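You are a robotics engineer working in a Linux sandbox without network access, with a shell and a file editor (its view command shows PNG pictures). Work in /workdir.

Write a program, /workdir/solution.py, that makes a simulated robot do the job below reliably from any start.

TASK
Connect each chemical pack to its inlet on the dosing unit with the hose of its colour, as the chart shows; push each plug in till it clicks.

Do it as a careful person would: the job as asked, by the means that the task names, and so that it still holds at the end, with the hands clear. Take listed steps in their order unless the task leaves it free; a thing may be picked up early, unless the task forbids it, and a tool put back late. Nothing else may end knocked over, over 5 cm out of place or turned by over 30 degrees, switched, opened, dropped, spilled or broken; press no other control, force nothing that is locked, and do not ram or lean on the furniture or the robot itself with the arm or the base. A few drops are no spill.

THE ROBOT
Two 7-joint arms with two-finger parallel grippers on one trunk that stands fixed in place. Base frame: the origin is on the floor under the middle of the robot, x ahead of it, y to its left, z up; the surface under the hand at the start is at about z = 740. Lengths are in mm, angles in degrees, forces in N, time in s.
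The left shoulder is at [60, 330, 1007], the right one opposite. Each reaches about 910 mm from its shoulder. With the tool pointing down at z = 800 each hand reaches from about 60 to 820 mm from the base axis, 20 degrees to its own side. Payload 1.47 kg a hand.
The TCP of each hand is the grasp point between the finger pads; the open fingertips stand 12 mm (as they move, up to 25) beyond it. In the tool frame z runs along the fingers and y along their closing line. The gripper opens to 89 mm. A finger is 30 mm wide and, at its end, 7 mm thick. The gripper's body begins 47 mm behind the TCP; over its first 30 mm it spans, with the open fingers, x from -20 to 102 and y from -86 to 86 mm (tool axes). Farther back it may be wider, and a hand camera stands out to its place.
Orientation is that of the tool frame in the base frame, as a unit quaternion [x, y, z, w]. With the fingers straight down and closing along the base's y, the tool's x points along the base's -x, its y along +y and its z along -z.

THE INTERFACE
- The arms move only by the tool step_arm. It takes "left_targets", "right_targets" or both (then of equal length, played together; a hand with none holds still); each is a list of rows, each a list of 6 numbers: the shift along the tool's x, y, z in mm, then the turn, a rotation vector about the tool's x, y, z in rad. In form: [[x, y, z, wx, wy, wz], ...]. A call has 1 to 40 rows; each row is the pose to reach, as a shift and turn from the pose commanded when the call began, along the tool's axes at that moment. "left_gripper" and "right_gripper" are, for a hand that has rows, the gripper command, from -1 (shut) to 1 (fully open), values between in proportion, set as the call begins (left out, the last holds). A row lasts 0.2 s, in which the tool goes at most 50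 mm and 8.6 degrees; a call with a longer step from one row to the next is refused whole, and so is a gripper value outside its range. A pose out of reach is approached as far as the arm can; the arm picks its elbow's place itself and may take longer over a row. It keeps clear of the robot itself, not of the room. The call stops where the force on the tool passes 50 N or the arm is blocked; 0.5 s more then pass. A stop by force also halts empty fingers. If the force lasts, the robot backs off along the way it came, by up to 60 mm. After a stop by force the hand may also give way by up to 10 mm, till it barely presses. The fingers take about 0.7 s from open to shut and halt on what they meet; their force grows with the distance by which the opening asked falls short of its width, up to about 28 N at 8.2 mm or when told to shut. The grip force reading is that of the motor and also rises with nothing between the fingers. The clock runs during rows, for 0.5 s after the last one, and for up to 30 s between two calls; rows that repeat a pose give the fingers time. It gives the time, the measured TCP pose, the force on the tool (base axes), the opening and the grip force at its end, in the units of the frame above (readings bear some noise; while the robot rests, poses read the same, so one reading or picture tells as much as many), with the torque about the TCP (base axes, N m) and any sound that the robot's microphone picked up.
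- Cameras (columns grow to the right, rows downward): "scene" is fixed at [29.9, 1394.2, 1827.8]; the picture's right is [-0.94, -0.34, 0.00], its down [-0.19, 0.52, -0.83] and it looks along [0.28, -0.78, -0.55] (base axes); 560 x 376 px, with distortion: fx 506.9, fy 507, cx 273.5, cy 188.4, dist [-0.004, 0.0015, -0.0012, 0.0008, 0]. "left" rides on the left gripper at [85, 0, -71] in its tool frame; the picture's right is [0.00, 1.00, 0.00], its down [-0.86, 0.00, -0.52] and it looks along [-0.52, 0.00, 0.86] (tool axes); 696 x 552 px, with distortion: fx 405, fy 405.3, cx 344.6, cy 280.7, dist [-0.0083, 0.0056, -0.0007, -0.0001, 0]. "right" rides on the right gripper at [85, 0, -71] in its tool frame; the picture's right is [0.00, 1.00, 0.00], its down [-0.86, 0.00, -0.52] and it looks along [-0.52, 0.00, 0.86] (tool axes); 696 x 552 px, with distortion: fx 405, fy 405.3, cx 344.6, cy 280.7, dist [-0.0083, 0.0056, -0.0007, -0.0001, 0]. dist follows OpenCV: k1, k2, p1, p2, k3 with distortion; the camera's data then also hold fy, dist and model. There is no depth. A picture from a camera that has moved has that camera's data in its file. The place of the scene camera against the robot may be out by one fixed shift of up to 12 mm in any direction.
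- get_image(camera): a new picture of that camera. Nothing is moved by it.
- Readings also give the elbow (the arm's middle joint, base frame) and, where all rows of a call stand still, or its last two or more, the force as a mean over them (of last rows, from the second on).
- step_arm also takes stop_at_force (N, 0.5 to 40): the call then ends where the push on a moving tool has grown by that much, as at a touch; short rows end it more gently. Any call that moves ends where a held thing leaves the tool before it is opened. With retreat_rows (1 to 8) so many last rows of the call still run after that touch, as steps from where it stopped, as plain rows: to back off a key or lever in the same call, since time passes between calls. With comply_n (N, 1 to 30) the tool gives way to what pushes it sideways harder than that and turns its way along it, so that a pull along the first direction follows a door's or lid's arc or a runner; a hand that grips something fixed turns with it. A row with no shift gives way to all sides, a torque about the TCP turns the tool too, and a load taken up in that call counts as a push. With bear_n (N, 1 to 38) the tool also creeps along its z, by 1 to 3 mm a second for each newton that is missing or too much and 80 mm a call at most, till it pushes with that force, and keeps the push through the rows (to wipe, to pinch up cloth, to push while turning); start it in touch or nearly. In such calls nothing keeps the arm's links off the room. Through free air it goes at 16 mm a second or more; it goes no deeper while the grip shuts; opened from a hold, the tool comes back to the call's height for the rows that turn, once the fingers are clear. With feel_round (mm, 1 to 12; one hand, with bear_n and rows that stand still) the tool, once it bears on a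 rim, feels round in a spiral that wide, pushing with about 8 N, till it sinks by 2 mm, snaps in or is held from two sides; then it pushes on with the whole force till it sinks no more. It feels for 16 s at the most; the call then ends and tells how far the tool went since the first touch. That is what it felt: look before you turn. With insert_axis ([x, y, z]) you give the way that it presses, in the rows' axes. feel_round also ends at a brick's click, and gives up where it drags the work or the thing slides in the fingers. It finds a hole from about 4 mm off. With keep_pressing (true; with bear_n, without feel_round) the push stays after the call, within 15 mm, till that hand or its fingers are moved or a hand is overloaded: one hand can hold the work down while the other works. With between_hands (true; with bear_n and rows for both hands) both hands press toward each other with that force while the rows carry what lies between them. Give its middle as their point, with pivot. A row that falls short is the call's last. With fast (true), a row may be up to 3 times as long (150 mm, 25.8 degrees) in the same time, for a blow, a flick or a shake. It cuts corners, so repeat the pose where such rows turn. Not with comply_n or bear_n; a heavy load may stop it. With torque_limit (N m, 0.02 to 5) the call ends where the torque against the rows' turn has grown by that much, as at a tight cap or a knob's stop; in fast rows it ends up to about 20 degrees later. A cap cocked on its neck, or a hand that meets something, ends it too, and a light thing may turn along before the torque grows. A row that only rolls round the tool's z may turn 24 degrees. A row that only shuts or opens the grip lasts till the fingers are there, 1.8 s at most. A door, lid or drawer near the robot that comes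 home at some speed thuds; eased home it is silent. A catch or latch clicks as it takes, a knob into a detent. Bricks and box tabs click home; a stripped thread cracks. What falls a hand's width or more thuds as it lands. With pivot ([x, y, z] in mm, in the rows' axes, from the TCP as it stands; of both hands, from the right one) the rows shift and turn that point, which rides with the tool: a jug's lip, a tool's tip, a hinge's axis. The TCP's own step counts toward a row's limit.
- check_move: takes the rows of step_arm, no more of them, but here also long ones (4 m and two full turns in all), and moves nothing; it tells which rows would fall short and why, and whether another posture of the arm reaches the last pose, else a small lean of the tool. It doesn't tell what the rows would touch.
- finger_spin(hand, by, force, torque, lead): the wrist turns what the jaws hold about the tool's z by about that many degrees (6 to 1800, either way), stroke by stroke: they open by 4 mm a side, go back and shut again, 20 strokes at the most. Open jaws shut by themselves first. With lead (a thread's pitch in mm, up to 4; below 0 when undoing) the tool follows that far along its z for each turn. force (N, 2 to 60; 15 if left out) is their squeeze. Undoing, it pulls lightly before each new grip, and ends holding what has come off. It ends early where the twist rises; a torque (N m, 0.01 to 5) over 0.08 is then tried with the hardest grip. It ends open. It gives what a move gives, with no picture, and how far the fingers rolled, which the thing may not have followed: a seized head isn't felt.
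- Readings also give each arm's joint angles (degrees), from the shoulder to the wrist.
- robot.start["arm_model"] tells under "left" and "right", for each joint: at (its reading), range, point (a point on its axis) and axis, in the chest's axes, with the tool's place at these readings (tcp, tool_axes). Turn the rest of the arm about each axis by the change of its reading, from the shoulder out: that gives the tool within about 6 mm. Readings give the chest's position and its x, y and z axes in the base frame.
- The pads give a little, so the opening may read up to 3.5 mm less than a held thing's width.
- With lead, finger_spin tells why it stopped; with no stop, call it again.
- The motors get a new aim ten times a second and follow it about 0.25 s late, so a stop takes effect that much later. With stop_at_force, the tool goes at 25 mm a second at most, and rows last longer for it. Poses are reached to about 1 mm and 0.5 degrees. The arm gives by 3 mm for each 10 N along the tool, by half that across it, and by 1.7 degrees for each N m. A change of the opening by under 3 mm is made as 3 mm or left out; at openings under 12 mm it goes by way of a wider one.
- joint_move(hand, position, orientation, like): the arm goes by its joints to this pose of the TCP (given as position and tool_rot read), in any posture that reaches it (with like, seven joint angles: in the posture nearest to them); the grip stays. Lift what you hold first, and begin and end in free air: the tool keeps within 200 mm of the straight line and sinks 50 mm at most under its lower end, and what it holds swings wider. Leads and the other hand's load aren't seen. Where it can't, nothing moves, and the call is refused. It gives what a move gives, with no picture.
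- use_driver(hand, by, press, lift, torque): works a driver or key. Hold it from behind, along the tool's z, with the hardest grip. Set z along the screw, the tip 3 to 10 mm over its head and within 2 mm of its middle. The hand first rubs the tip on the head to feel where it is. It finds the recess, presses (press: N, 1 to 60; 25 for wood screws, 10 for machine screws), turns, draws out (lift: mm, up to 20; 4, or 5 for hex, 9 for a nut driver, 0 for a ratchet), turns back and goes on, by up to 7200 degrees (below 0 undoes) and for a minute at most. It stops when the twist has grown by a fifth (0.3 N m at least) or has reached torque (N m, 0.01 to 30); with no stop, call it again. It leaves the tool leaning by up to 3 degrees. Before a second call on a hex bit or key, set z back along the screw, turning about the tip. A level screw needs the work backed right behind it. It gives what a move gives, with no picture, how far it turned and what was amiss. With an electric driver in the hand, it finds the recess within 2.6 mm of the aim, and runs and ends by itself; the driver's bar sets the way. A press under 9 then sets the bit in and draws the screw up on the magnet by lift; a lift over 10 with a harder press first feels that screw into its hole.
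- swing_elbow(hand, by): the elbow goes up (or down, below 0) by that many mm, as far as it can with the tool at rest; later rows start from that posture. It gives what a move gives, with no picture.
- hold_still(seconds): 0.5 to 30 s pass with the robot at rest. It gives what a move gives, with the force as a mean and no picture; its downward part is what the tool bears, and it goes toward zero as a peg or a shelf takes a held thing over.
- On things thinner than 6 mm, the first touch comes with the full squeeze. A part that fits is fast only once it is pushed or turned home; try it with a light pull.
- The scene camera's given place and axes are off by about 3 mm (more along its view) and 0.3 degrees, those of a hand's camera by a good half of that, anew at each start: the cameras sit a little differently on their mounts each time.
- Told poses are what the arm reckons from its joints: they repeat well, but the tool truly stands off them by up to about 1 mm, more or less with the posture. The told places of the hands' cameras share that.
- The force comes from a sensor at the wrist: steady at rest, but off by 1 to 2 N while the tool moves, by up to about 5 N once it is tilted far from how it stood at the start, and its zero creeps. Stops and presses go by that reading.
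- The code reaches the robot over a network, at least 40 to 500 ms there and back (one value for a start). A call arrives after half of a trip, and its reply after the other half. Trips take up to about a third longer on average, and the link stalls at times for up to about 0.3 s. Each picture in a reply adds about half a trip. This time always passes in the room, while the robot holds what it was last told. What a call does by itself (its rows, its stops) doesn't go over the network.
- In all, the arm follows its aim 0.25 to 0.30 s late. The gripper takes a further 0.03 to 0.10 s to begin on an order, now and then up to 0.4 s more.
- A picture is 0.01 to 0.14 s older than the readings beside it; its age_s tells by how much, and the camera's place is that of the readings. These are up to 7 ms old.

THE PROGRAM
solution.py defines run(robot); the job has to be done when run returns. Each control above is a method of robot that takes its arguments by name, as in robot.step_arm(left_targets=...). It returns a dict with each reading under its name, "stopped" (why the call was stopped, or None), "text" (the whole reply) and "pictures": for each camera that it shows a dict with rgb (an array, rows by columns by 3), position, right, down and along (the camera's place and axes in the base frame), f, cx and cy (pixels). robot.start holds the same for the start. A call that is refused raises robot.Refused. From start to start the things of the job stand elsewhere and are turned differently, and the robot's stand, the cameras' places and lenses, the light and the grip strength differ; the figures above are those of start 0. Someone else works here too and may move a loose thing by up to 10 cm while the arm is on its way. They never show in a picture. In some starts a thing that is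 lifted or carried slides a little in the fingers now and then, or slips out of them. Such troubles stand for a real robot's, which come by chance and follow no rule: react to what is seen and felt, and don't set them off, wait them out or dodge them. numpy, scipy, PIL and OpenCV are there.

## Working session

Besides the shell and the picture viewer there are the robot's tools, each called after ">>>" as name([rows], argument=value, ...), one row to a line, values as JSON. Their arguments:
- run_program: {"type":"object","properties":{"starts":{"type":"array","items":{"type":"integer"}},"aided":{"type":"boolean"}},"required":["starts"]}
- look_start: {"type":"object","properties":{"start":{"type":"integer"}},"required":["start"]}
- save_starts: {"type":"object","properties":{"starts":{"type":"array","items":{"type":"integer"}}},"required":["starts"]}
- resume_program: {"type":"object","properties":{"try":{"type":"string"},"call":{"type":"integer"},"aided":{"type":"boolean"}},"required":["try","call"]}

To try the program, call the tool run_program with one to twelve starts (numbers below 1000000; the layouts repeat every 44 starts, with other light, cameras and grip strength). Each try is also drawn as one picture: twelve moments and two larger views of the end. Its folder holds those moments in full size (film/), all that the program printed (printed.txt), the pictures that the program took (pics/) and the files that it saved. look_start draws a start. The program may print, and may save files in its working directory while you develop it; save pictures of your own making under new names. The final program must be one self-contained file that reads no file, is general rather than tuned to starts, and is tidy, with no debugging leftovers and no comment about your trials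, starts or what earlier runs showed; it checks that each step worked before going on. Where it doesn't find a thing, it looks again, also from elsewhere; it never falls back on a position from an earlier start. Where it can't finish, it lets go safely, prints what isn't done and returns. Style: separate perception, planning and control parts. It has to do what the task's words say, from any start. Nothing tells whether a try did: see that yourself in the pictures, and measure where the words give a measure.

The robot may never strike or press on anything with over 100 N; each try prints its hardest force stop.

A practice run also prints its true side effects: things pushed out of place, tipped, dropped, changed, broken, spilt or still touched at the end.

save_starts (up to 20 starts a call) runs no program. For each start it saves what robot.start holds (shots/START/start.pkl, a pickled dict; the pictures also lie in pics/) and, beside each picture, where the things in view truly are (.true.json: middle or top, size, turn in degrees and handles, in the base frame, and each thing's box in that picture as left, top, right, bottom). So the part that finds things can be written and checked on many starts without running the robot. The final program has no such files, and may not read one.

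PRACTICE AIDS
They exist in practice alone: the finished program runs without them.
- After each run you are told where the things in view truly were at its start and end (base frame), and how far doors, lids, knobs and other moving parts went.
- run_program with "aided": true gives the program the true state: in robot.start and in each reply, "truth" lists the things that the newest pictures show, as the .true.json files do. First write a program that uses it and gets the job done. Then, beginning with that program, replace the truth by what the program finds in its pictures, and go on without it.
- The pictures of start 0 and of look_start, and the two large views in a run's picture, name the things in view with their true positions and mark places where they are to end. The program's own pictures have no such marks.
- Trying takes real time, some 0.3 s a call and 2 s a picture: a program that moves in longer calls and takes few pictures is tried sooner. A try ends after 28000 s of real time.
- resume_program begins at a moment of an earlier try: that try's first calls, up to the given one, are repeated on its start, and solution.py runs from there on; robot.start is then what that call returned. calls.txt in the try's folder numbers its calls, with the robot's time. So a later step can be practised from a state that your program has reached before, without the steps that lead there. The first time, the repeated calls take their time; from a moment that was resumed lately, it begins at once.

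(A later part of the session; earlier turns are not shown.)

```bash
cd /workdir && cat src/c_planning.py | sed -n 1,360p
```

```text
# ======================================================================================
# Planning
# ======================================================================================

PLUGGING_TILT = 26.0        # keeps the gripper's body off the station while the barrel is pushed home
FINGER_SETBACK = 2.0        # of the fingers' front corners behind the barrel's front
HOVER = 60.0                # from where a grasp is approached
CARRY_HEIGHT = 88.0         # over the table, of a plug that comes up to its socket
PLUG_BOXES = np.array([[(-x, -r, -r), (x, r, r)] for x, r in ((BARREL_HALF + 1.0, BARREL_R), (TIP[0], COLLAR_R))])
HANDS_APART = 380.0         # how far apart two plugs have to lie to be taken by both hands


@dataclass(eq=False)
class Socket:
    """The pose has its origin in the mouth and its x leading in."""
    colour: str
    kind: str
    pose: Pose
    state: str = "empty"        # then "entered" and "clicked"
    misses: int = 0             # how often its plug could not be plugged from where it now lies
    snags: int = 0              # how often its hose was caught on the way to it
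    presses: int = 0            # how often its plug was taken anew to be pushed home

    @property
    def radius(self):
        return PACK_DISC_R if self.kind == "pack" else INLET_DISC_R

    @property
    def seat(self):
        """The pose of a plug that is home."""
        return self.pose.slid([-BARREL_HALF, 0.0, 0.0])


@dataclass
class Station:
    frame: Pose
    sockets: list

    def y(self, thing):
        """How far to the left of the station's middle a socket or a plug is."""
        return float(self.frame.local(thing.pose.p)[1])

    def back(self, point):
        """How far in front of the station a point is."""
        return float(-self.frame.local(point)[0])

    def free_sockets(self, colour):
        """Left to right."""
        return sorted((s for s in self.sockets if s.colour == colour and s.state == "empty"), key=self.y, reverse=True)

    def mate(self, socket):
        return next(s for s in self.sockets if s.colour == socket.colour and s is not socket)

    def side(self, socket):
        """1 for the left one of a hose's sockets, -1 for the right one."""
        return HANDS[self.hand_for(socket)]

    def hand_for(self, socket):
        """The left end of a hose is plugged by the left hand, and the right end by the right."""
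        return "left" if self.y(socket) > self.y(self.mate(socket)) else "right"

    def pose(self, back, side, height, tilt, yaw=0.0):
        """A tool pose so far in front of the station, to its left and over the table."""
        return self.frame @ Pose(np.array([-back, side, height], float), tool_axes(yaw, tilt))

    def in_loop(self, colour, points):
        """How far points lie, seen from above, inside the loop that a connected hose makes; below 0 outside."""
        a, b = (self.y(s) for s in self.sockets if s.colour == colour)
        radius = abs(a - b) / 2
        legs = 2 * BARREL_HALF + COLLAR + (HOSE_LENGTH - np.pi * radius) / 2
        local = self.frame.local(points)
        return radius - np.hypot(np.maximum(-local[..., 0] - legs, 0.0), local[..., 1] - (a + b) / 2)

    def snares(self, socket):
        """The colours of the loops that a plug must not lie in: on its way to this socket its hose would hook round them."""
        side = self.side(socket)
        return [colour for colour in COLOURS if all(side * (self.y(s) - self.y(socket)) > 0 for s in self.sockets if s.colour == colour)]

    def is_snared(self, end, colour):
        """Whether an end's plug lies in such a loop, or so near to a loop to come that it may get into it."""
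        margin = -22.0 if self.free_sockets(colour) else 5.0
        return end.plug is not None and colour in self.snares(end.socket) and self.in_loop(colour, end.plug.pose.p) > margin

    def on_hose(self, colour, points):
        """Points at the height that a hose has there: it lies on the table, or sags down to it from its sockets."""
        hanging = 0.0 if self.free_sockets(colour) else np.interp(-self.frame.local(points)[..., 0], [70.0, 230.0], [46.0, 0.0])
        return points + (TABLE + HOSE_R + hanging - points[..., 2])[..., None] * UP

    def boxes(self):
        """What the gripper has to keep off, as lower and upper corners in the station's frame."""
        ys = [self.y(s) for s in self.sockets]
        boxes = [([0, min(ys) - PACK_HALF_WIDTH, 0], [STATION_DEPTH, max(ys) + PACK_HALF_WIDTH, STATION_HEIGHT]),
                 ([CHART_BEHIND - 20, min(ys), 0], [STATION_DEPTH, max(ys), 600])]
        for socket, y in zip(self.sockets, ys):
            if socket.kind == "pack":
                boxes.append(([-RAIL_OUT, y - PACK_HALF_WIDTH, 0], [0, y + PACK_HALF_WIDTH, RAIL_HEIGHT]))
            else:
                boxes.append(([-PUMP_OUT, y - PUMP_R, PUMP_HEIGHT - PUMP_R], [0, y + PUMP_R, PUMP_HEIGHT + PUMP_R]))
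            if socket.state != "empty":
                z = self.frame.local(socket.pose.p)[2]
                boxes.append(([-2 * BARREL_HALF - COLLAR - 6, y - BARREL_R, z - BARREL_R], [0, y + BARREL_R, z + BARREL_R]))
        return np.array(boxes, float)

    def clearance(self, tool, opening):
        return box_distance(self.frame.local(tool.apply(gripper_points(opening))), self.boxes())

    def backed_off(self, tool, opening, margin):
        """The tool pose, drawn away from the station till it is clear by the margin."""
        while (lack := margin - self.clearance(tool, opening)) > 0:
            tool = tool.shifted(-self.frame.R[:, 0] * max(lack, 2.0))
        return tool


def box_distance(points, boxes):
    """The least distance of points from boxes; below 0 inside."""
    beyond = np.maximum(boxes[:, None, 0] - points, points - boxes[:, None, 1])
    return float((np.linalg.norm(np.maximum(beyond, 0), axis=-1) + np.minimum(beyond.max(-1), 0)).min())


@lru_cache
def gripper_points(opening):
    """Points along the outer edges of the gripper, its camera and the wrist, in the tool frame."""
    pad, knuckle = opening / 2 + PAD_THICK, 51.0 + 0.46 * opening
    edges = [[(x * PAD_HALF, pad, FINGER_END), (x * PAD_HALF, pad + 6, 17), (x * PAD_HALF, pad + 7, -5),
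              (x * PAD_HALF, knuckle - 5, -30), (x * PAD_HALF, knuckle, -42), (x * 20, knuckle - 3, -55),
              (x * 30, 53, -80), (x * 30, 53, -150), (x * 32, 32, -180), (x * 32, 32, -300)] for x in (1, -1)]
    edges += [[(-20, 0, -47), (-20, 50, -47)], [(-56, 0, -78), (-56, 28, -78), (-56, 28, -120), (-45, 0, -180), (-45, 0, -300)],
              [(30, 25, -47), (96, 14, -62), (108, 14, -87), (45, 0, -180), (45, 0, -300)], [(0, 45, -180), (0, 45, -300)]]
    points = np.vstack([np.linspace(a, b, 2 + int(np.linalg.norm(np.subtract(a, b)) / 10))
                        for edge in edges for a, b in zip(edge, edge[1:])])
    return np.vstack([points, points * [1, -1, 1]])


def lowest_point(tool, opening):
    return float(tool.apply(gripper_points(opening))[:, 2].min() - TABLE)


# --------------------------------------------------------------------------- reach and routes

def wrist_yaw(hand, yaw):
    """The yaw as the wrist of this hand winds it: from -60 to 300 towards the hand's own side."""
    side = HANDS[hand]
    return side * ((side * yaw + 60.0) % 360.0 - 60.0)


def strain(hand, *tools):
    """How awkward it is for an arm to go through tool poses: 0 where it is easy, infinite out of its range."""
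    side = HANDS[hand]
    yaws = np.array([side * wrist_yaw(hand, tool_angles(tool.R)[0]) for tool in tools])
    across = np.array([-side * tool.p[1] for tool in tools])
    folded = np.array([225.0 - np.linalg.norm(tool.apply(-WRIST * UP) - SHOULDER * [1, side, 1]) for tool in tools])
    if yaws.min() < -35.0 or yaws.max() > 250.0 or across.max() > 260.0 or folded.max() > 35.0:
        return np.inf
    return float(np.maximum([-yaws / 5, (yaws - 150) / 20, across / 100, folded / 8], 0.0).sum())


def routes(starts, goals, station, openings):
    """For each hand, waypoints that wind the wrist the way it can go and keep off the station.

    The hands arrive together, and they turn early, so that a hose between them bends away from the station.
    """
    angles = {hand: np.array([tool_angles(starts[hand].R), tool_angles(goals[hand].R)]) for hand in goals}
    for hand in goals:
        angles[hand][:, 0] = wrist_yaw(hand, angles[hand][:, 0])
    length = max(max(starts[hand].gap(goal)[0], 5.0 * np.ptp(angles[hand], axis=0).max()) for hand, goal in goals.items())
    shares = np.linspace(0.0, 1.0, 2 + int(length / 36.0))[1:-1]
    paths = {}
    for hand, goal in goals.items():
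        start, opening, (first, last) = starts[hand], openings[hand], angles[hand]
        path = [Pose(start.p + s * (goal.p - start.p), tool_axes(*(first + s * (1.6 - 0.6 * s) * (last - first)))) for s in shares]
        if station is not None:
            margins = np.minimum(station.clearance(start, opening) + 0.2 * shares * length,
                                 station.clearance(goal, opening) + 0.2 * (1 - shares) * length)
            path = [station.backed_off(pose, opening, min(margin, 20.0) - 0.5) for pose, margin in zip(path, margins)]
        paths[hand] = path + [goal]
    return paths


def carry_stops(station, start, goal, slack, snags):
    """The poses by which a plug is carried: up till its hose is clear of the loose ones, then out round the loops.

    After each snag the way is another.
    """
    back, height = ((215.0, 190.0), (140.0, 130.0), (265.0, 130.0))[snags % 3]
    lifted = start.slid([-slack, 0.0, 0.0])
    yaws = [heading(station.frame.R.T @ pose.R[:, 0]) for pose in (start, goal)]
    near, far = (goal, start) if abs(yaws[0]) > abs(yaws[1]) else (start, goal)
    side = station.frame.local(far.towards(near, 0.3).p)[1]
    outside = station.frame @ Pose(np.array([-back, side, height]), axis_frame(0.62 * max(yaws, key=abs)))
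    return [start.towards(lifted, 0.25).shifted(25.0 * UP), Pose(np.r_[lifted.p[:2], TABLE + 130.0], start.R), outside,
            Pose(np.r_[goal.p[:2], TABLE + CARRY_HEIGHT], goal.R)]


def parking(hand):
    return Pose(np.array([330.0, 420.0 * HANDS[hand], 1100.0]), tool_axes(40.0 * HANDS[hand], 0.0))


# --------------------------------------------------------------------------- grasps

@dataclass(eq=False)
class End:
    """A loose end of a hose: its socket, its plug if that is in sight, and about where the plug ought to lie."""
    socket: Socket
    plug: Plug
    rest: Pose


@dataclass
class Grasp:
    """A way to take hold: "plug" is fit to push the plug home, "shift" only to move it, "drag" takes its hose.

    thing is what comes between the fingers, with its x towards the tip; the plug's middle lies so far beyond it.
    """
    kind: str
    hand: str
    end: End
    thing: Pose
    tool: Pose
    opening: float
    cost: float
    beyond: float = 0.0

    @property
    def width(self):
        return 2 * (HOSE_R if self.kind == "drag" else BARREL_R)

    @property
    def hover(self):
        return self.tool.shifted(HOVER * UP) if self.kind == "plug" else self.tool.slid([0.0, 0.0, -HOVER])

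    def tool_for(self, place):
        """The tool pose, rolled upright, that lays the plug down at a place."""
        held = level(self.thing).inverse() @ self.tool
        roll = tool_angles(held.R)[2] * np.sign(held.R[0, 0])
        tool = place.slid([-self.beyond, 0.0, 0.0]).turned(0.0, 0.0, roll) @ held
        return tool.shifted(max(0.8 - lowest_point(tool, 24), 0.8) * UP)

    def strain_to(self, place):
        """How awkward it is to take the plug to a place; infinite if the wrist would wind the long way round."""
        tools = self.tool, self.tool_for(place)
        first, last = (wrist_yaw(self.hand, tool_angles(tool.R)[0]) for tool in tools)
        return strain(self.hand, *tools) if abs(last - first) < 180.0 else np.inf


def tethered(station, grasp, tool):
    """The tool pose, drawn in towards the hose's other end if that is plugged and the hose would not reach."""
    mate = station.mate(grasp.end.socket)
    span = (tool @ grasp.tool.inverse() @ grasp.thing).p - mate.seat.p
    reach = 0.9 * (PLUGS_APART - grasp.beyond) - 35.0
    return tool if mate.state == "empty" else tool.shifted(min(reach - np.linalg.norm(span), 0.0) * unit(span))


def plugging_tool(plug_pose):
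    """The tool pose that holds a barrel deep between the pads and leaves its front free."""
    axes = tool_axes(0.0, PLUGGING_TILT)
    front, rear = axes @ [-PAD_HALF, 0.0, FINGER_END], axes @ [PAD_HALF, 0.0, FINGER_END]
    return level(plug_pose) @ Pose(np.array([BARREL_HALF - FINGER_SETBACK - front[0], 0.0, 1.0 - BARREL_R - rear[2]]), axes)


def pinching_tool(thing, opening, roll, floor):
    """Fingers square across a thing, reaching as far past its axis as stays over the floor; and how far that is."""
    tool = thing @ Pose(np.zeros(3), tool_axes(0.0, 0.0, roll))
    tool = tool.slid([0.0, 0.0, 7.0 - FINGER_END])
    short = max(floor - lowest_point(tool, opening), 0.0) / -tool.R[2, 2]
    return tool.slid([0.0, 0.0, -short]), 7.0 - short


def finger_clutter(station, scene, tool, opening, colour, width):
    """Whether a hose is where the fingers come down and shut, and whether one runs over what they are to take."""
    xs, ys = np.arange(-PAD_HALF, PAD_HALF + 1, 2.0), np.arange(width / 2 + 1.5, opening / 2 + PAD_THICK + 1.0, 1.5)
    soles = grid(xs, np.r_[ys, -ys], [FINGER_END]).reshape(-1, 3)
    beside, soles = np.abs(soles[:, 1]) > width / 2 + 5.0, tool.apply(soles)
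    in_the_way = np.zeros(len(soles), bool)
    for name in COLOURS:
        points = station.on_hose(name, soles)
        in_the_way |= shows(scene.shots, points, [name]) & (soles[:, 2] < points[:, 2] + HOSE_R) & (beside | (name != colour))
    between = tool.apply(grid(xs, np.arange(-width / 2, width / 2, 2.0), [FINGER_END]).reshape(-1, 3))
    between[:, 2] = TABLE + width
    return in_the_way.sum() > 2, shows(scene.shots, between, [name for name in COLOURS if name != colour]).sum() > 4


def is_clear(station, scene, tool, opening, own=None):
    """Whether the gripper is off the station and off the other loose plugs."""
    ys = opening / 2 + np.linspace(0.0, PAD_THICK, 3)
    ends = grid(np.linspace(-PAD_HALF, PAD_HALF, 7), np.r_[ys, -ys], FINGER_END - np.linspace(0.0, 18.0, 4)).reshape(-1, 3)
    points = tool.apply(np.vstack([gripper_points(opening), ends]))
    return station.clearance(tool, opening) > 2.0 and all(
        box_distance(plug.pose.local(points), PLUG_BOXES) > 1.5 for plug in scene.plugs if plug is not own)


def plugging_grasps(station, scene, end):
    """The grasp that is fit to push an end's plug home, if there is room for it."""
    hand, opening, tool = station.hand_for(end.socket), 2 * BARREL_R + 6.0, plugging_tool(end.plug.pose)
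    sunk = max(0.7 - lowest_point(tool, opening), 0.0)
    tool = tool.shifted(sunk * UP)
    grasp = Grasp("plug", hand, end, end.plug.pose, tool, opening, strain(hand, tool))
    fits = (sunk < 2.0 and is_clear(station, scene, tool, opening, end.plug) and station.clearance(grasp.hover, opening) > 2.0
            and not any(finger_clutter(station, scene, tool, opening, end.plug.colour, grasp.width)))
    return [grasp] if fits else []


def shifting_grasps(station, scene, end):
    """The ways to pinch a plug's barrel, leaning away from what is near it."""
    grasps, opening, thing = [], 2 * BARREL_R + 5.0, level(end.plug.pose)
    for along in (0.0, 9.0, -9.0):
        for flip, roll, floor in itertools.product((0.0, 180.0), (0, 10, -10, 18, -18, 25, -25, 31, -31), (0.6, 2 * HOSE_R + 0.8)):
            tool, depth = pinching_tool(thing.slid([along, 0.0, 0.0]).turned(flip), opening, roll, floor)
            if depth > -1.0 and is_clear(station, scene, tool, opening, end.plug):
                lying, over = finger_clutter(station, scene, tool, opening, end.plug.colour, 2 * BARREL_R)
                cost = (7.0 - depth) / 3.0 + abs(roll) / 20.0 + flip / 90.0 + abs(along) / 4.0 + 40.0 * lying + 25.0 * over
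                grasps += [Grasp("shift", hand, end, thing, tool, opening, cost) for hand in HANDS]
        if any(grasp.cost < 5.0 for grasp in grasps):
            break
    for grasp in grasps:
        grasp.cost += grasp.strain_to(end.rest)
    return grasps


def dragging_grasps(station, scene, end, stretches):
    """The ways to pinch a hose; the stretches lead towards the end, each with the length from it to the plug's middle."""
    grasps, opening = [], 2 * HOSE_R + 12.0
    for stretch, beyond in sorted(stretches, key=lambda s: s[1]):
        if beyond < 45.0 or station.back(stretch.p) > TABLE_DEPTH + 8.0 or len(grasps) > 40:
            continue
        for flip, roll in itertools.product((0.0, 180.0), (0, 7, -7)):
            tool, _ = pinching_tool(stretch.turned(flip), opening, roll, 0.4)
            if is_clear(station, scene, tool, opening) and not any(finger_clutter(station, scene, tool, opening, end.socket.colour, 2 * HOSE_R)):
                cost = 12.0 + beyond / 30.0 + abs(roll) / 4.0 + max(station.back(stretch.p) + 22.0 - TABLE_DEPTH, 0.0) / 4.0
                grasps += [Grasp("drag", hand, end, stretch, tool, opening, cost, beyond) for hand in HANDS]
    for grasp in grasps:
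        grasp.cost += grasp.strain_to(end.rest)
    return grasps


def leading(stretch, direction):
    """The stretch, turned about if it leads against the direction."""
    return stretch if stretch.R[:, 0] @ direction > 0 else stretch.turned(180.0)


# --------------------------------------------------------------------------- where plugs are laid

def laid_out(station, socket, mate_plug=None):
    """Where a plug lies when its hose runs along the table from its other end."""
    side = station.side(socket)
    y = station.y(mate_plug) + side * 0.93 * PLUGS_APART if mate_plug else station.y(station.mate(socket)) + side * 0.78 * PLUGS_APART
    y = np.clip(y, 90.0 - TABLE_HALF_WIDTH, TABLE_HALF_WIDTH - 90.0)
    return station.frame @ Pose(np.array([-130.0, y, BARREL_R]), axis_frame(side * 85.0))


def easy_yaw(hand, pose):
    """The heading nearest to that of a pose at which this hand takes a plug with ease."""
    return HANDS[hand] * np.clip(HANDS[hand] * wrist_yaw(hand, heading(pose.R[:, 0])), 15.0, 120.0)


def loose_ends(station, scene, colour):
    """The ends of a hose that are not plugged yet, left to right.

    A plug that is snared in a connected hose's loop is to be drawn out of it by the other end, if there is room.
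```

```bash
cd /workdir && cat src/c_planning.py | sed -n 360,700p; cat dev/debug.py
```

```text
    A plug that is snared in a connected hose's loop is to be drawn out of it by the other end, if there is room.
    """
    sockets = station.free_sockets(colour)
    plugs = sorted((p for p in scene.plugs if p.colour == colour), key=station.y, reverse=True)
    if len(plugs) < len(sockets):
        plugs = plugs + [None, None] if not plugs or plugs[0].pose.R[1, 0] > 0 else [None] + plugs
    ends = []
    for socket, plug in zip(sockets, plugs):
        mate = next((p for p in plugs if p is not None and p is not plug), None)
        if plug is None or mate is not None and abs(station.y(plug) - station.y(mate)) < HANDS_APART:
            rest = laid_out(station, socket, mate)
        else:
            rest = Pose(np.r_[plug.pose.p[:2], TABLE + BARREL_R], axis_frame(easy_yaw(station.hand_for(socket), plug.pose)))
        ends.append(End(socket, plug, rest))
    for end, other in itertools.permutations(ends, 2):
        legs = [s for s in station.sockets if not station.free_sockets(s.colour) and station.is_snared(other, s.colour)]
        side = station.side(end.socket)
        out = max([side * station.y(s) + PLUGS_APART + 25.0 for s in legs], default=np.inf)
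        if out < TABLE_HALF_WIDTH - 70.0:
            end.rest = Pose(station.frame.apply([-np.clip(station.back(other.plug.pose.p), 90.0, 160.0), side * out, BARREL_R]), end.rest.R)
    return ends


class Layout:
    """The table as it was seen from above: the loose ends, how the hoses cross, and the room between them."""

    def __init__(self, station, scene):
        self.station, self.scene = station, scene
        self.tangle = Tangle(scene, station.frame, [c for c in COLOURS if len(station.free_sockets(c)) == 2])
        self.hoses = [ends for colour in COLOURS if (ends := loose_ends(station, scene, colour))]
        table = station.frame.apply(grid(np.arange(-TABLE_DEPTH, 0.0, 2.0), np.arange(-TABLE_HALF_WIDTH, TABLE_HALF_WIDTH, 2.0), [0.0]))
        self.distances = {}
        for colour in COLOURS:
            taken = scene.strength(station.on_hose(colour, table), colour) > 0.45
            self.distances[colour] = 2.0 * ndimage.distance_transform_edt(~taken) if taken.any() else np.full(taken.shape, 99.0)

    def room(self, points, colours):
        """How far points of the station's frame are, seen from above, from the hoses of these colours."""
        size = np.array([TABLE_HALF_WIDTH, TABLE_DEPTH / 2])
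        cells = np.clip((points[..., 1::-1] + [TABLE_HALF_WIDTH, TABLE_DEPTH]) / 2.0, 0.0, size - 1.0)
        return np.min([np.full(cells.shape[:-1], 99.0)] + [sample(self.distances[colour], cells) for colour in colours], axis=0)

    def crowding(self, colour, middles, along):
        """How much the other hoses would hinder taking a plug at each of these places."""
        room = self.room(middles[:, None] + np.outer([-18.0, 0.0, 18.0], along), set(COLOURS) - {colour}).min(1)
        return (np.maximum(34.0 - room, 0.0) / 4.0) ** 2

    def hangs(self, end):
        """Whether an end is out of sight because its hose runs over the table's edge."""
        distances = self.distances[end.socket.colour]
        return end.plug is None and min(distances[0].min(), distances[:, [0, -1]].min()) < 6.0

    def knots(self, end):
        """The hoses that an end has to be lifted over, as its hose lies both on and under them."""
        colour, outermost = end.socket.colour, {}
        for crossing in self.tangle.met(colour, self.station.side(end.socket)):
            outermost.setdefault(crossing.under if crossing.top == colour else crossing.top, crossing)
        return {other for other, crossing in outermost.items() if crossing.top == colour and other in self.tangle.above(colour)}

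    def is_in_the_way(self, end):
        """Whether an end's plug lies close to one that has to be lifted out of a knot."""
        return any(other is not end and end.plug and other.plug and self.knots(other) and other.plug.pose.gap(end.plug.pose)[0] < 50.0
                   for ends in self.hoses for other in ends)


@dataclass
class Place:
    """Where to lay a plug, how high to lift it on the way, and whether that takes a knot out."""
    pose: Pose
    cost: float
    lift: float
    unties: bool


def moved_hose(points, grasp, beyond, middles, yaw):
    """Where a hose lies once its plug was laid at each of the middles; all in the station's frame.

    The points lead from its other plug to the one that is moved. Near the grasp the hose
    goes with the hand, and farther off it only slides along.
    """
    far = np.linalg.norm(points - grasp.p, axis=1)
    points, far = points[:far.argmin() + 1], far[:far.argmin() + 1]
    axes = axis_frame(yaw)
    grips = middles - beyond * axes[:, 0]
    carried = grips[:, None] + grasp.local(points) @ axes.T
    slides = np.linalg.norm(grips - points[0], axis=1) - far[0]
    slid = points + slides[:, None, None] * unit(grasp.p - points[0] + 1e-3)
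    lag = np.interp(far, [0.0, 70.0, 260.0, 340.0], [0.0, 0.1, 0.9, 1.0]) * np.clip((far[0] - 120.0) / 200.0, 0.0, 1.0)
    outer = np.linspace(grips, middles + BARREL_HALF * axes[:, 0], 2 + int(beyond / 12.0), axis=1)
    return np.concatenate([carried + lag[:, None] * (slid - carried), outer], axis=1)


def outer_offsets(hoses, course):
    """How far beside a course each hose, given by points, is at the first and at the last point along it."""
    offsets = np.nan_to_num(hoses[..., 0] - course.at(hoses[..., 1]))
    return [np.take_along_axis(o, (o != 0).argmax(-1)[..., None], -1)[..., 0] for o in (offsets, offsets[..., ::-1])]


def upheaval(layout, grasp, middles, yaw):
    """What a move to each of the middles does to the rest: its cost, whether it crosses a hose, and whether it unties one."""
    station, tangle, end, colour = layout.station, layout.tangle, grasp.end, grasp.end.socket.colour
    costs, crosses, unties = np.zeros(len(middles)), np.zeros(len(middles), bool), np.zeros(len(middles), bool)
    if colour not in tangle.courses:
        return costs, crosses, unties
    course, side = tangle.courses[colour], station.side(end.socket)
    before = np.c_[course.xs, course.ys, np.full(len(course.xs), BARREL_R)][::int(side)]
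    before = before[np.linspace(0, len(before) - 1, 48).astype(int)]
    after = moved_hose(before, level(station.frame.inverse() @ grasp.thing), grasp.beyond, middles, yaw)
    pinned = any(c.under == colour and side * (c.y - station.frame.local(grasp.thing.p)[1]) > 0 for c in tangle.crossings)
    costs += 12.0 * pinned
    for other in set(tangle.courses) - {colour}:
        (tail, head), (tails, heads) = (outer_offsets(points, tangle.courses[other]) for points in (before, after))
        lifted, knotted = head * heads < 0, other in tangle.above(colour)
        if not next((c.top == colour for c in tangle.met(colour, side) if other in (c.top, c.under)), False):
            costs += lifted * (80.0 if knotted else 3.0)
        elif knotted and not pinned and grasp.beyond < 130.0:
            unties |= lifted & (np.abs(heads) > 25.0)
        costs += 12.0 * (tail * tails < 0)
        crosses |= lifted
    costs -= 30.0 * unties
    for plug in (p for p in layout.scene.plugs if p.colour != colour):
        near = [np.linalg.norm(points - station.frame.local(plug.pose.p), axis=-1).min(-1) for points in (before, after)]
        costs += np.interp(near[1], [14.0, 32.0], [7.0, 0.0]) - np.interp(near[0], [14.0, 32.0], [7.0, 0.0])
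    tails, tail = after[:, 1], before[1]
    costs += np.minimum(layout.crowding(colour, tails, unit(before[2] - before[0])), 5.0) + np.linalg.norm(tails - tail, axis=1) / 40.0
    for snare in station.snares(station.mate(end.socket)):
        costs += (4.0 if station.free_sockets(snare) else 25.0) * (station.in_loop(snare, station.frame.apply(tails)) > -25.0)
    costs += np.maximum(min(tail[0], 45.0 - TABLE_DEPTH) - tails[:, 0], 0.0) / 1.5 + np.maximum(tails[:, 0] - max(tail[0], -80.0), 0.0) / 4.0
    costs += np.maximum(min(before[:, 0].min(), 35.0 - TABLE_DEPTH) - after[..., 0].min(1), 0.0) / 3.0
    costs += np.maximum(np.abs(tails[:, 1]) - max(abs(tail[1]), TABLE_HALF_WIDTH - 90.0), 0.0) / 2.0
    return costs, crosses, unties


def can_lay(station, grasp, pose):
    """Whether the hand can lay a plug at a pose, and neither stretches nor kinks a hose whose other end is plugged."""
    tool, mate = grasp.tool_for(pose), station.mate(grasp.end.socket)
    aside = station.side(grasp.end.socket) * mate.pose.local(tool.p)[1]
    cramped = mate.state != "empty" and aside < min(0.4 * (PLUGS_APART - grasp.beyond), 150.0)
    return (not cramped and grasp.strain_to(pose) < 15.0 and station.clearance(tool, 24) > 5.0
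            and tethered(station, grasp, tool).gap(tool)[0] < 1.0)


def moving_stops(station, grasp, place):
    """The tool poses by which an end is moved: straight up, to its full height, and over the place.

    A hose that hangs from its socket over the table's edge is hauled up close to that socket.
    """
    mate = station.mate(grasp.end.socket)
    up, over = grasp.tool.slid([0.0, 0.0, -28.0]), grasp.tool_for(place.pose).shifted(place.lift * UP)
    raised = up.towards(over, min(grasp.beyond / 900.0, 0.4))
    if grasp.end.plug is None and mate.state != "empty":
        raised = Pose(mate.pose.apply([-100.0, 0.0, 0.0]), raised.R)
    raised = Pose(np.r_[raised.p[:2], max(over.p[2], up.p[2])], up.R)
    return [up] + [station.backed_off(tethered(station, grasp, tool), 18, 2.0) for tool in (raised, over)]


def best_place(layout, end, spoilt, grasp=None):
    """Where an end's plug can best lie to be taken for plugging; None if there is no room.

    That is away from other hoses and from the spoilt spots, and the way there does not lead over a connected hose.
    """
    station, colour, hand = layout.station, end.socket.colour, layout.station.hand_for(end.socket)
    near = station.frame.inverse() @ end.rest
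    ys = near.p[1] + np.r_[-260.0:-160.0:20.0, -160.0:160.0:8.0, 160.0:261.0:20.0]
    middles = grid(np.arange((98.0 if layout.hangs(end) else 50.0) - TABLE_DEPTH, -70.0, 8.0), ys[np.abs(ys) < TABLE_HALF_WIDTH - 60.0], [BARREL_R]).reshape(-1, 3)
    if station.mate(end.socket).state != "empty":
        middles = middles[np.linalg.norm(middles - station.frame.local(station.mate(end.socket).pose.p), axis=1) < 0.85 * PLUGS_APART]
    fixed = np.linalg.norm(middles - near.p, axis=1) / 20.0 + np.maximum(85.0 - TABLE_DEPTH - middles[:, 0], 0.0) / 10.0
    for spot in spoilt:
        fixed += 10.0 * (np.linalg.norm(middles - station.frame.local(spot), axis=1) < 32.0)
    for snare in station.snares(end.socket):
        if station.free_sockets(snare) or station.mate(end.socket).state == "empty" and not station.is_snared(end, snare):
            fixed += 20.0 * (station.in_loop(snare, station.frame.apply(middles)) > -32.0)
    start, beyond = (station.frame.inverse() @ grasp.thing, grasp.beyond) if grasp else (near, 0.0)
    ways = np.linspace(start.p, middles - beyond * near.R[:, 0], 30)
    others = set(COLOURS) - {colour}
    passes = layout.room(ways, others).min(0) < 10.0
    fixed += 12.0 * (layout.room(ways, others - set(layout.tangle.courses)).min(0) < 6.0)
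    yaw, swings = heading(near.R[:, 0]), np.zeros(len(middles))
    if end.plug and end.rest.gap(end.plug.pose)[0] < 30.0:
        yaw, tail = easy_yaw(hand, start), near.p - 0.8 * PLUGS_APART * unit(near.R[:, 0] + [0.0, 2.0 * HANDS[hand], 0.0])
        swings = np.degrees(np.arcsin(np.cross(unit(near.p - tail), unit(middles - tail))[:, 2]))
    options = []
    for change in HANDS[hand] * np.array([15.0, 0.0, -15.0, -30.0, -45.0]):
        axes = axis_frame(yaw + change)
        costs, crosses, unties = upheaval(layout, grasp, middles, yaw + change) if grasp else np.zeros((3, len(middles)))
        costs = costs + fixed + np.abs(change - swings) / 8.0 * (1.0 + beyond / 150.0) + layout.crowding(colour, middles, axes[:, 0])
        lifts = np.maximum(np.select([crosses > 0, passes], [75.0, 45.0], 28.0), beyond * (0.45 if end.plug else 0.7))
        options += zip(costs, middles, [axes] * len(middles), lifts, unties)
    for cost, middle, axes, lift, unties in sorted(options, key=lambda option: option[0])[:1500]:
        pose = station.frame @ Pose(middle, axes)
        tool = plugging_tool(pose)
        if strain(hand, tool) < 3.0 and station.clearance(tool, 2 * BARREL_R + 6.0) > 16.0 and (
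                grasp is None or can_lay(station, grasp, pose)):
            return Place(pose, cost, lift, bool(unties))
    return None


# --------------------------------------------------------------------------- what to do next

def hindrance(layout, first, later):
    """How much it hinders that the hose of the first ends is connected before that of the later ones.

    The first one throws off what lies on it and may brush what lies farther out over the edge; its loop
    covers the later one's plugs or snares them.
    """
    station, colour = layout.station, first[0].socket.colour
    backs = [np.mean([station.back((end.plug.pose if end.plug else end.rest).p) for end in ends]) for ends in (first, later)]
    cost = max(backs[1] - backs[0], 0.0) / 20.0 + 100.0 * (later[0].socket.colour in layout.tangle.lying_on(colour))
    cost += 30.0 * (len(later) < len(first))
    for end in (end for end in later if end.plug):
        inside = station.in_loop(colour, end.plug.pose.p)
        cost += 4.0 * (abs(inside) < 25.0) + 3.0 * (inside > 0.0 > station.in_loop(colour, end.socket.seat.p))
        cost += 8.0 * station.is_snared(end, colour) + max(station.back(end.plug.pose.p) - TABLE_DEPTH + 65.0, 0.0) / 4.0
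    return cost


def costs_of_going_first(layout):
    """For each hose with a loose end, the hindrance of the best order that begins with it."""
    pairs = [[hindrance(layout, first, later) for later in layout.hoses] for first in layout.hoses]
    orders = {order: sum(pairs[i][j] for i, j in itertools.combinations(order, 2)) for order in itertools.permutations(range(len(pairs)))}
    return [min(cost for order, cost in orders.items() if order[0] == i) for i in range(len(pairs))]


def at_the_edge(station, plug):
    return plug is not None and max(station.back(plug.pose.p) + 14.0, station.back(plug.pose.apply(TIP)) + 4.0) > TABLE_DEPTH


def is_astray(station, end):
    """Whether an end has to be moved whatever else is done."""
    if end.plug is None or end.rest.gap(end.plug.pose)[0] > 30.0 or at_the_edge(station, end.plug):
        return True
    tool = plugging_tool(end.plug.pose)
    return strain(station.hand_for(end.socket), tool) > 10.0 or station.clearance(tool, 2 * BARREL_R + 6.0) < 4.0


class Planner:
    """Chooses the grasps of the next step, and does not repeat moves that did not help."""

    def __init__(self, station):
        self.station = station
        self.layout = None
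        self.moves = []

    def price(self, grasp):
        if grasp.kind == "plug":
            return grasp.cost + 40.0 * max(grasp.end.socket.misses - 1, 0)
        like = [g for g in self.moves if g.kind == grasp.kind and g.end.socket is grasp.end.socket and g.thing.gap(grasp.thing)[0] < 20.0]
        return grasp.cost + 8.0 + sum(6.0 + 4.0 * (g.tool.gap(grasp.tool)[1] < 5.0) for g in like)

    def best(self, grasps):
        return min((grasp for grasp in grasps if grasp and np.isfinite(grasp.cost)), key=self.price, default=None)

    def place(self, end, grasp=None):
        """Where to lay an end's plug: not where it was taken away from before."""
        spoilt = [g.end.plug.pose.p for g in self.moves + [grasp] if g and g.end.plug and g.end.socket is end.socket]
        return best_place(self.layout, end, spoilt, grasp)

    def stretches_to(self, end):
        """The bare stretches of an end's hose, as dragging_grasps takes them."""
        station, scene, colour = self.station, self.layout.scene, end.socket.colour
        stretches = [s for shot in scene.shots
                     for s in hose_stretches(shot, *table_span(station.frame, shot.camera.p, half_width=300.0), colour)]
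        if end.plug:
            return [(leading(s, end.plug.pose.p - s.p), s.gap(end.plug.pose)[0]) for s in stretches]
        mate = station.mate(end.socket)
        known = [mate.seat] if mate.state != "empty" else [p.pose for p in scene.plugs if p.colour == colour]
        origin = min(known or stretches, key=lambda pose: station.side(end.socket) * pose.p[1], default=None)
        return [(leading(s, s.p - origin.p), max(PLUGS_APART - s.gap(origin)[0], 60.0)) for s in stretches]

    def move_price(self, grasp):
        """The price of a grasp together with that of the place that it leads to."""
        place = None if grasp.kind == "plug" else self.place(grasp.end, grasp)
        return self.price(grasp) + (0.0 if grasp.kind == "plug" else place.cost if place else 100.0)

    def moving_grasp(self, end):
        """The best grasp to move an end to a better place: by its plug if that is easy, else by its hose."""
        station, scene = self.station, self.layout.scene
        shift = self.best(shifting_grasps(station, scene, end)) if end.plug else None
        if shift and self.price(shift) < 20.0 and self.place(end, shift):
            return shift
        drag = self.best(dragging_grasps(station, scene, end, self.stretches_to(end)))
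        return min(filter(None, (shift, drag)), key=self.move_price, default=None)

    def grasp_for(self, end):
        """The grasp that plugs an end, or the one that moves it if it lies badly for that; or None."""
        grasp = None if is_astray(self.station, end) else self.best(plugging_grasps(self.station, self.layout.scene, end))
        return grasp if grasp and self.price(grasp) < 12.0 else self.best([grasp, self.moving_grasp(end)])

    def tidying(self, grasps):
        """The best move that brings in an end that is astray, or takes a knot out; None if there is no good one."""
        moves = []
        for end, grasp in grasps.items():
            astray = is_astray(self.station, end) or self.layout.is_in_the_way(end)
            if not astray and not self.layout.knots(end):
                continue
            grasp = self.moving_grasp(end) if grasp and grasp.kind == "plug" else grasp
            place = grasp and self.place(end, grasp)
            if place and (astray or place.unties):
                urgency = 60.0 * self.layout.hangs(end) + 20.0 * at_the_edge(self.station, end.plug)
                moves.append((self.price(grasp) + place.cost - urgency, grasp))
        cost, grasp = min(moves, key=lambda move: move[0], default=(np.inf, None))
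        return grasp if cost < 80.0 else None

    def making_way(self, colour):
        """The move that saves a plug from being snared by this hose or brushed over the edge; None if there is no good one."""
        def endangered(end):
            return self.station.is_snared(end, colour) or end.plug and self.station.back(end.plug.pose.p) > TABLE_DEPTH - 44.0

        for end in (end for ends in self.layout.hoses for end in ends if end.socket.colour != colour and endangered(end)):
            grasp = self.moving_grasp(end) if sum(g.end.socket is end.socket for g in self.moves) < 5 else None
            place = grasp and self.place(end, grasp)
            if place and not endangered(End(end.socket, Plug(end.plug.colour, place.pose, 1.0), end.rest)) and self.price(grasp) + place.cost < 80.0:
                return grasp
        return None

    def next_grasps(self, scene):
        """One grasp that moves an end, or else the grasps that connect a hose; none if there are none.

        Tidying comes first, as connected hoses would make it harder. A hose that hangs over the
        table's edge and is hard to pull in is first plugged by its other end, so that it cannot fall.
        """
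        self.layout = layout = Layout(self.station, scene)
        grasps = {end: self.grasp_for(end) for ends in layout.hoses for end in ends}
        for ends in (ends for ends in layout.hoses if len(ends) == 2):
            for lost, other in (ends, ends[::-1]):
                handy = grasps[lost] and grasps[lost].beyond < 190.0 and self.station.back(grasps[lost].thing.p) < TABLE_DEPTH - 15.0
                if layout.hangs(lost) and not handy and grasps[other] and grasps[other].kind == "plug":
                    return [grasps[other]]
        if grasp := self.tidying(grasps):
            return [grasp]
        steps = []
        for ends, cost in zip(layout.hoses, costs_of_going_first(layout)):
            found = sorted(((self.move_price(grasps[end]), grasps[end]) for end in ends if grasps[end]), key=lambda pair: pair[0])
            moves = [grasp for _, grasp in found if grasp.kind != "plug"]
            cost += sum(price for price, _ in found) / 2 + 70.0 * (len(found) < len(ends))
            steps += [(cost, moves[:1] or [grasps[end] for end in ends if grasps[end]])] if found else []
        step = min(steps, key=lambda step: step[0], default=(0.0, []))[1]
        grasp = step and step[0].kind == "plug" and self.making_way(step[0].end.socket.colour)
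        return [grasp] if grasp else step


# ---- development hooks (not in the final program)
import pickle as _pk, time as _time, traceback as _tb, os as _os
MOST_STEPS = 34
_LOG = open("log.txt", "w"); _T0 = _time.time(); _STATE = {"n": 0}
def _fmt(v):
    if isinstance(v, Pose): return "P(%s|%s)" % (" ".join("%.1f" % x for x in v.p), " ".join("%.1f" % x for x in (tool_angles(v.R) if v.R[2, 2] < 0 else Rotation.from_matrix(v.R).as_euler("ZYX", degrees=True))))
    if isinstance(v, Plug): return "Plug(%s %s q%.2f)" % (v.colour, _fmt(v.pose), v.quality)
    if isinstance(v, Grasp): return "Grasp(%s %s %s %s c%.1f b%.0f)" % (v.kind, v.end.socket.colour, v.hand, _fmt(v.tool), v.cost, v.beyond)
    if isinstance(v, Hold): return "Hold(%s %s %s)" % (v.hand, _fmt(v.socket), _fmt(v.held))
    if isinstance(v, End): return "%s" % v.socket.colour[0]
    if isinstance(v, Socket): return "%s-%s@%s:%s" % (v.colour, v.kind, _fmt(v.pose.p), v.state)
    if isinstance(v, Scene): return "Scene(%s)" % " ".join("%s:%.0f,%.0f/%.0f" % (p.colour[0], p.pose.p[0], p.pose.p[1], heading(p.pose.R[:, 0])) for p in v.plugs)
    if isinstance(v, np.ndarray): return "[" + " ".join("%.1f" % x for x in v.ravel()[:8]) + "]"
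    if isinstance(v, float): return "%.2f" % v
    if isinstance(v, (list, tuple)): return "(" + ", ".join(_fmt(x) for x in v[:9]) + ")"
    if isinstance(v, dict): return "{" + ", ".join("%s:%s" % (k, _fmt(x)) for k, x in v.items()) + "}"
    if isinstance(v, (Job, Arms, Shot, Station, Planner)): return ""
    return str(v)
def _log(*a):
    _LOG.write("#%d %s\n" % (_STATE["n"], " ".join(_fmt(x) for x in a))); _LOG.flush()
def _wrap(owner, name, args=True, result=True):
    f = owner[name] if isinstance(owner, dict) else getattr(owner, name)
    def g(*a, **k):
        if args: _log(">", name, [x for x in a if not isinstance(x, (Job, Arms, Scene, Shot, Station, Planner))])
        r = f(*a, **k)
        if result: _log("<", name, r)
        return r
    if isinstance(owner, dict): owner[name] = g
    else: setattr(owner, name, g)
for _n in ("look_over", "inspect_plug", "inspect_hose", "check_socket", "find_packs"): _wrap(Job, _n, args=False)
_wrap(Planner, "next_grasps", args=False)
_cg = costs_of_going_first
def costs_of_going_first(layout):
    r = _cg(layout); _log("order", " ".join("%s%.0f" % (e[0].socket.colour[0], c) for e, c in zip(layout.hoses, r))); return r
_ti = Tangle.__init__
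def _ti2(self, *a):
    _ti(self, *a); _log("tangle", " ".join("%s/%s@%.0f" % (c.top[0], c.under[0], c.y) for c in self.crossings))
Tangle.__init__ = _ti2
_rl = Job.relocate
_pl = Planner.place
def _pl2(self, end, grasp=None):
    r = _pl(self, end, grasp)
    _log("   . place", end.socket.colour, end.socket.kind, grasp and grasp.kind, grasp and self.price(grasp), r and (r.pose, float(r.cost), float(r.lift), r.unties)); return r
Planner.place = _pl2
_ps = plug_standoff
def plug_standoff(shot, colour, seat):
    r = _ps(shot, colour, seat); _log("standoff", shot.tag, colour, r); return r
for _n in ("connect", "connect_alone", "press_again", "check_all", "unwind", "enter", "press_home", "withdraw", "bring_back", "make_safe"): _wrap(Job, _n, result=False)
_wrap(Arms, "descend", args=False)
for _n in ("read_chart", "camera_error"): _wrap(globals(), _n, args=False)
_push = Job.push
def _push2(self, hold, depth, most):
    r = _push(self, hold, depth, most); _log("< push", hold.socket.state, "depth", self.depth(hold), "F", self.arms.force(hold.hand) - hold.free); return r
Job.push = _push2
_fit = fit_plug
def fit_plug(shots, colour, guess, spread, **k):
    r = _fit(shots, colour, guess, spread, **k)
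    if spread is not ROUGHLY_FLAT:
        _log("fit", "table", [s.tag for s in shots], r, "delta", guess.inverse() @ r.pose)
    return r
_hp = held_plug
def held_plug(shot, colour, guess):
    r = _hp(shot, colour, guess); _log("held", shot.tag, colour, None if r is None else guess.inverse() @ r); return r
_fs = find_socket
def find_socket(shot, face, radius, search):
    r = _fs(shot, face, radius, search)
    if search > 8: _log("hole", shot.tag, None if r is None else r - face.p)
    return r
_init = Shot.__init__
def _shot_init(self, picture, error=None):
    _init(self, picture, error); self.tag = picture.get("tag", -1)
Shot.__init__ = _shot_init
_tinit = Trouble.__init__
def _trouble(self, *a):
    _tinit(self, *a); _log("TROUBLE", *a)
Trouble.__init__ = _trouble
Moved.__init__ = lambda self: _log("MOVED")
_call = Arms.call
def _traced(self, control, **a):
    r = _call(self, control, **a); _STATE["n"] += 1
    if control == "get_image":
        p = r["pictures"][a["camera"]]; p["tag"] = _STATE["n"]
        cv2.imwrite("p%03d.png" % _STATE["n"], p["rgb"][..., ::-1])
    else:
        for h in HANDS:
            if h + "_targets" in a or a.get("hand") == h:
                _log("   .", h[0], len(a.get(h + "_targets", [])), self.pose(h), "F", self.force(h), "o%.1f" % self.opening(h), "J", " ".join("%.0f" % j for j in self.joints(h)), "t%.0f/%.0f" % (r["t"], _time.time() - _T0), r["stopped"] or "", r.get("heard") or "")
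        if r.get("heard") and r["heard"] != "snap": _log("HEARD", r["heard"])
    with open("replies.pkl", "ab") as f:
        _pk.dump((control, a, {k: ({c: {q: w for q, w in p.items() if q != "rgb"} for c, p in v.items()} if k == "pictures" else v) for k, v in r.items()}), f)
    return r
Arms.call = _traced
def _dump(job):
    P = lambda p: None if p is None else (p.p.tolist(), p.R.tolist())
    return dict(frame=P(job.station.frame), sockets=[(s.colour, s.kind, P(s.pose), s.state) for s in job.station.sockets],
                errors={h: P(e) for h, e in job.arms.camera_errors.items()}, postures={h: j.tolist() for h, j in job.postures.items()})
_next = Job.next_step
def _next2(self, again):
    open("states.txt", "a").write("%d %r\n" % (_STATE["n"], _dump(self)))
    return _next(self, again)
Job.next_step = _next2
_survey = Job.survey
def _survey2(self):
    d = globals().get("RESUME")
    if not d: return _survey(self)
    P = lambda p: Pose(np.array(p[0]), np.array(p[1]))
    self.station = Station(P(d["frame"]), [Socket(c, k, P(p), st) for c, k, p, st in d["sockets"]]); self.planner = Planner(self.station)
    self.arms.camera_errors = {h: P(e) for h, e in d["errors"].items()}; self.postures = {h: np.array(j) for h, j in d["postures"].items()}
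Job.survey = _survey2
_run = run
def run(robot):
    _pk.dump(robot.start, open("start.pkl", "wb"))
    try: _run(robot)
    except Exception:
        _log(_tb.format_exc()); print(_tb.format_exc()[-700:])
    _log("END"); print("calls", _STATE["n"], "real %.0f s" % (_time.time() - _T0))
```

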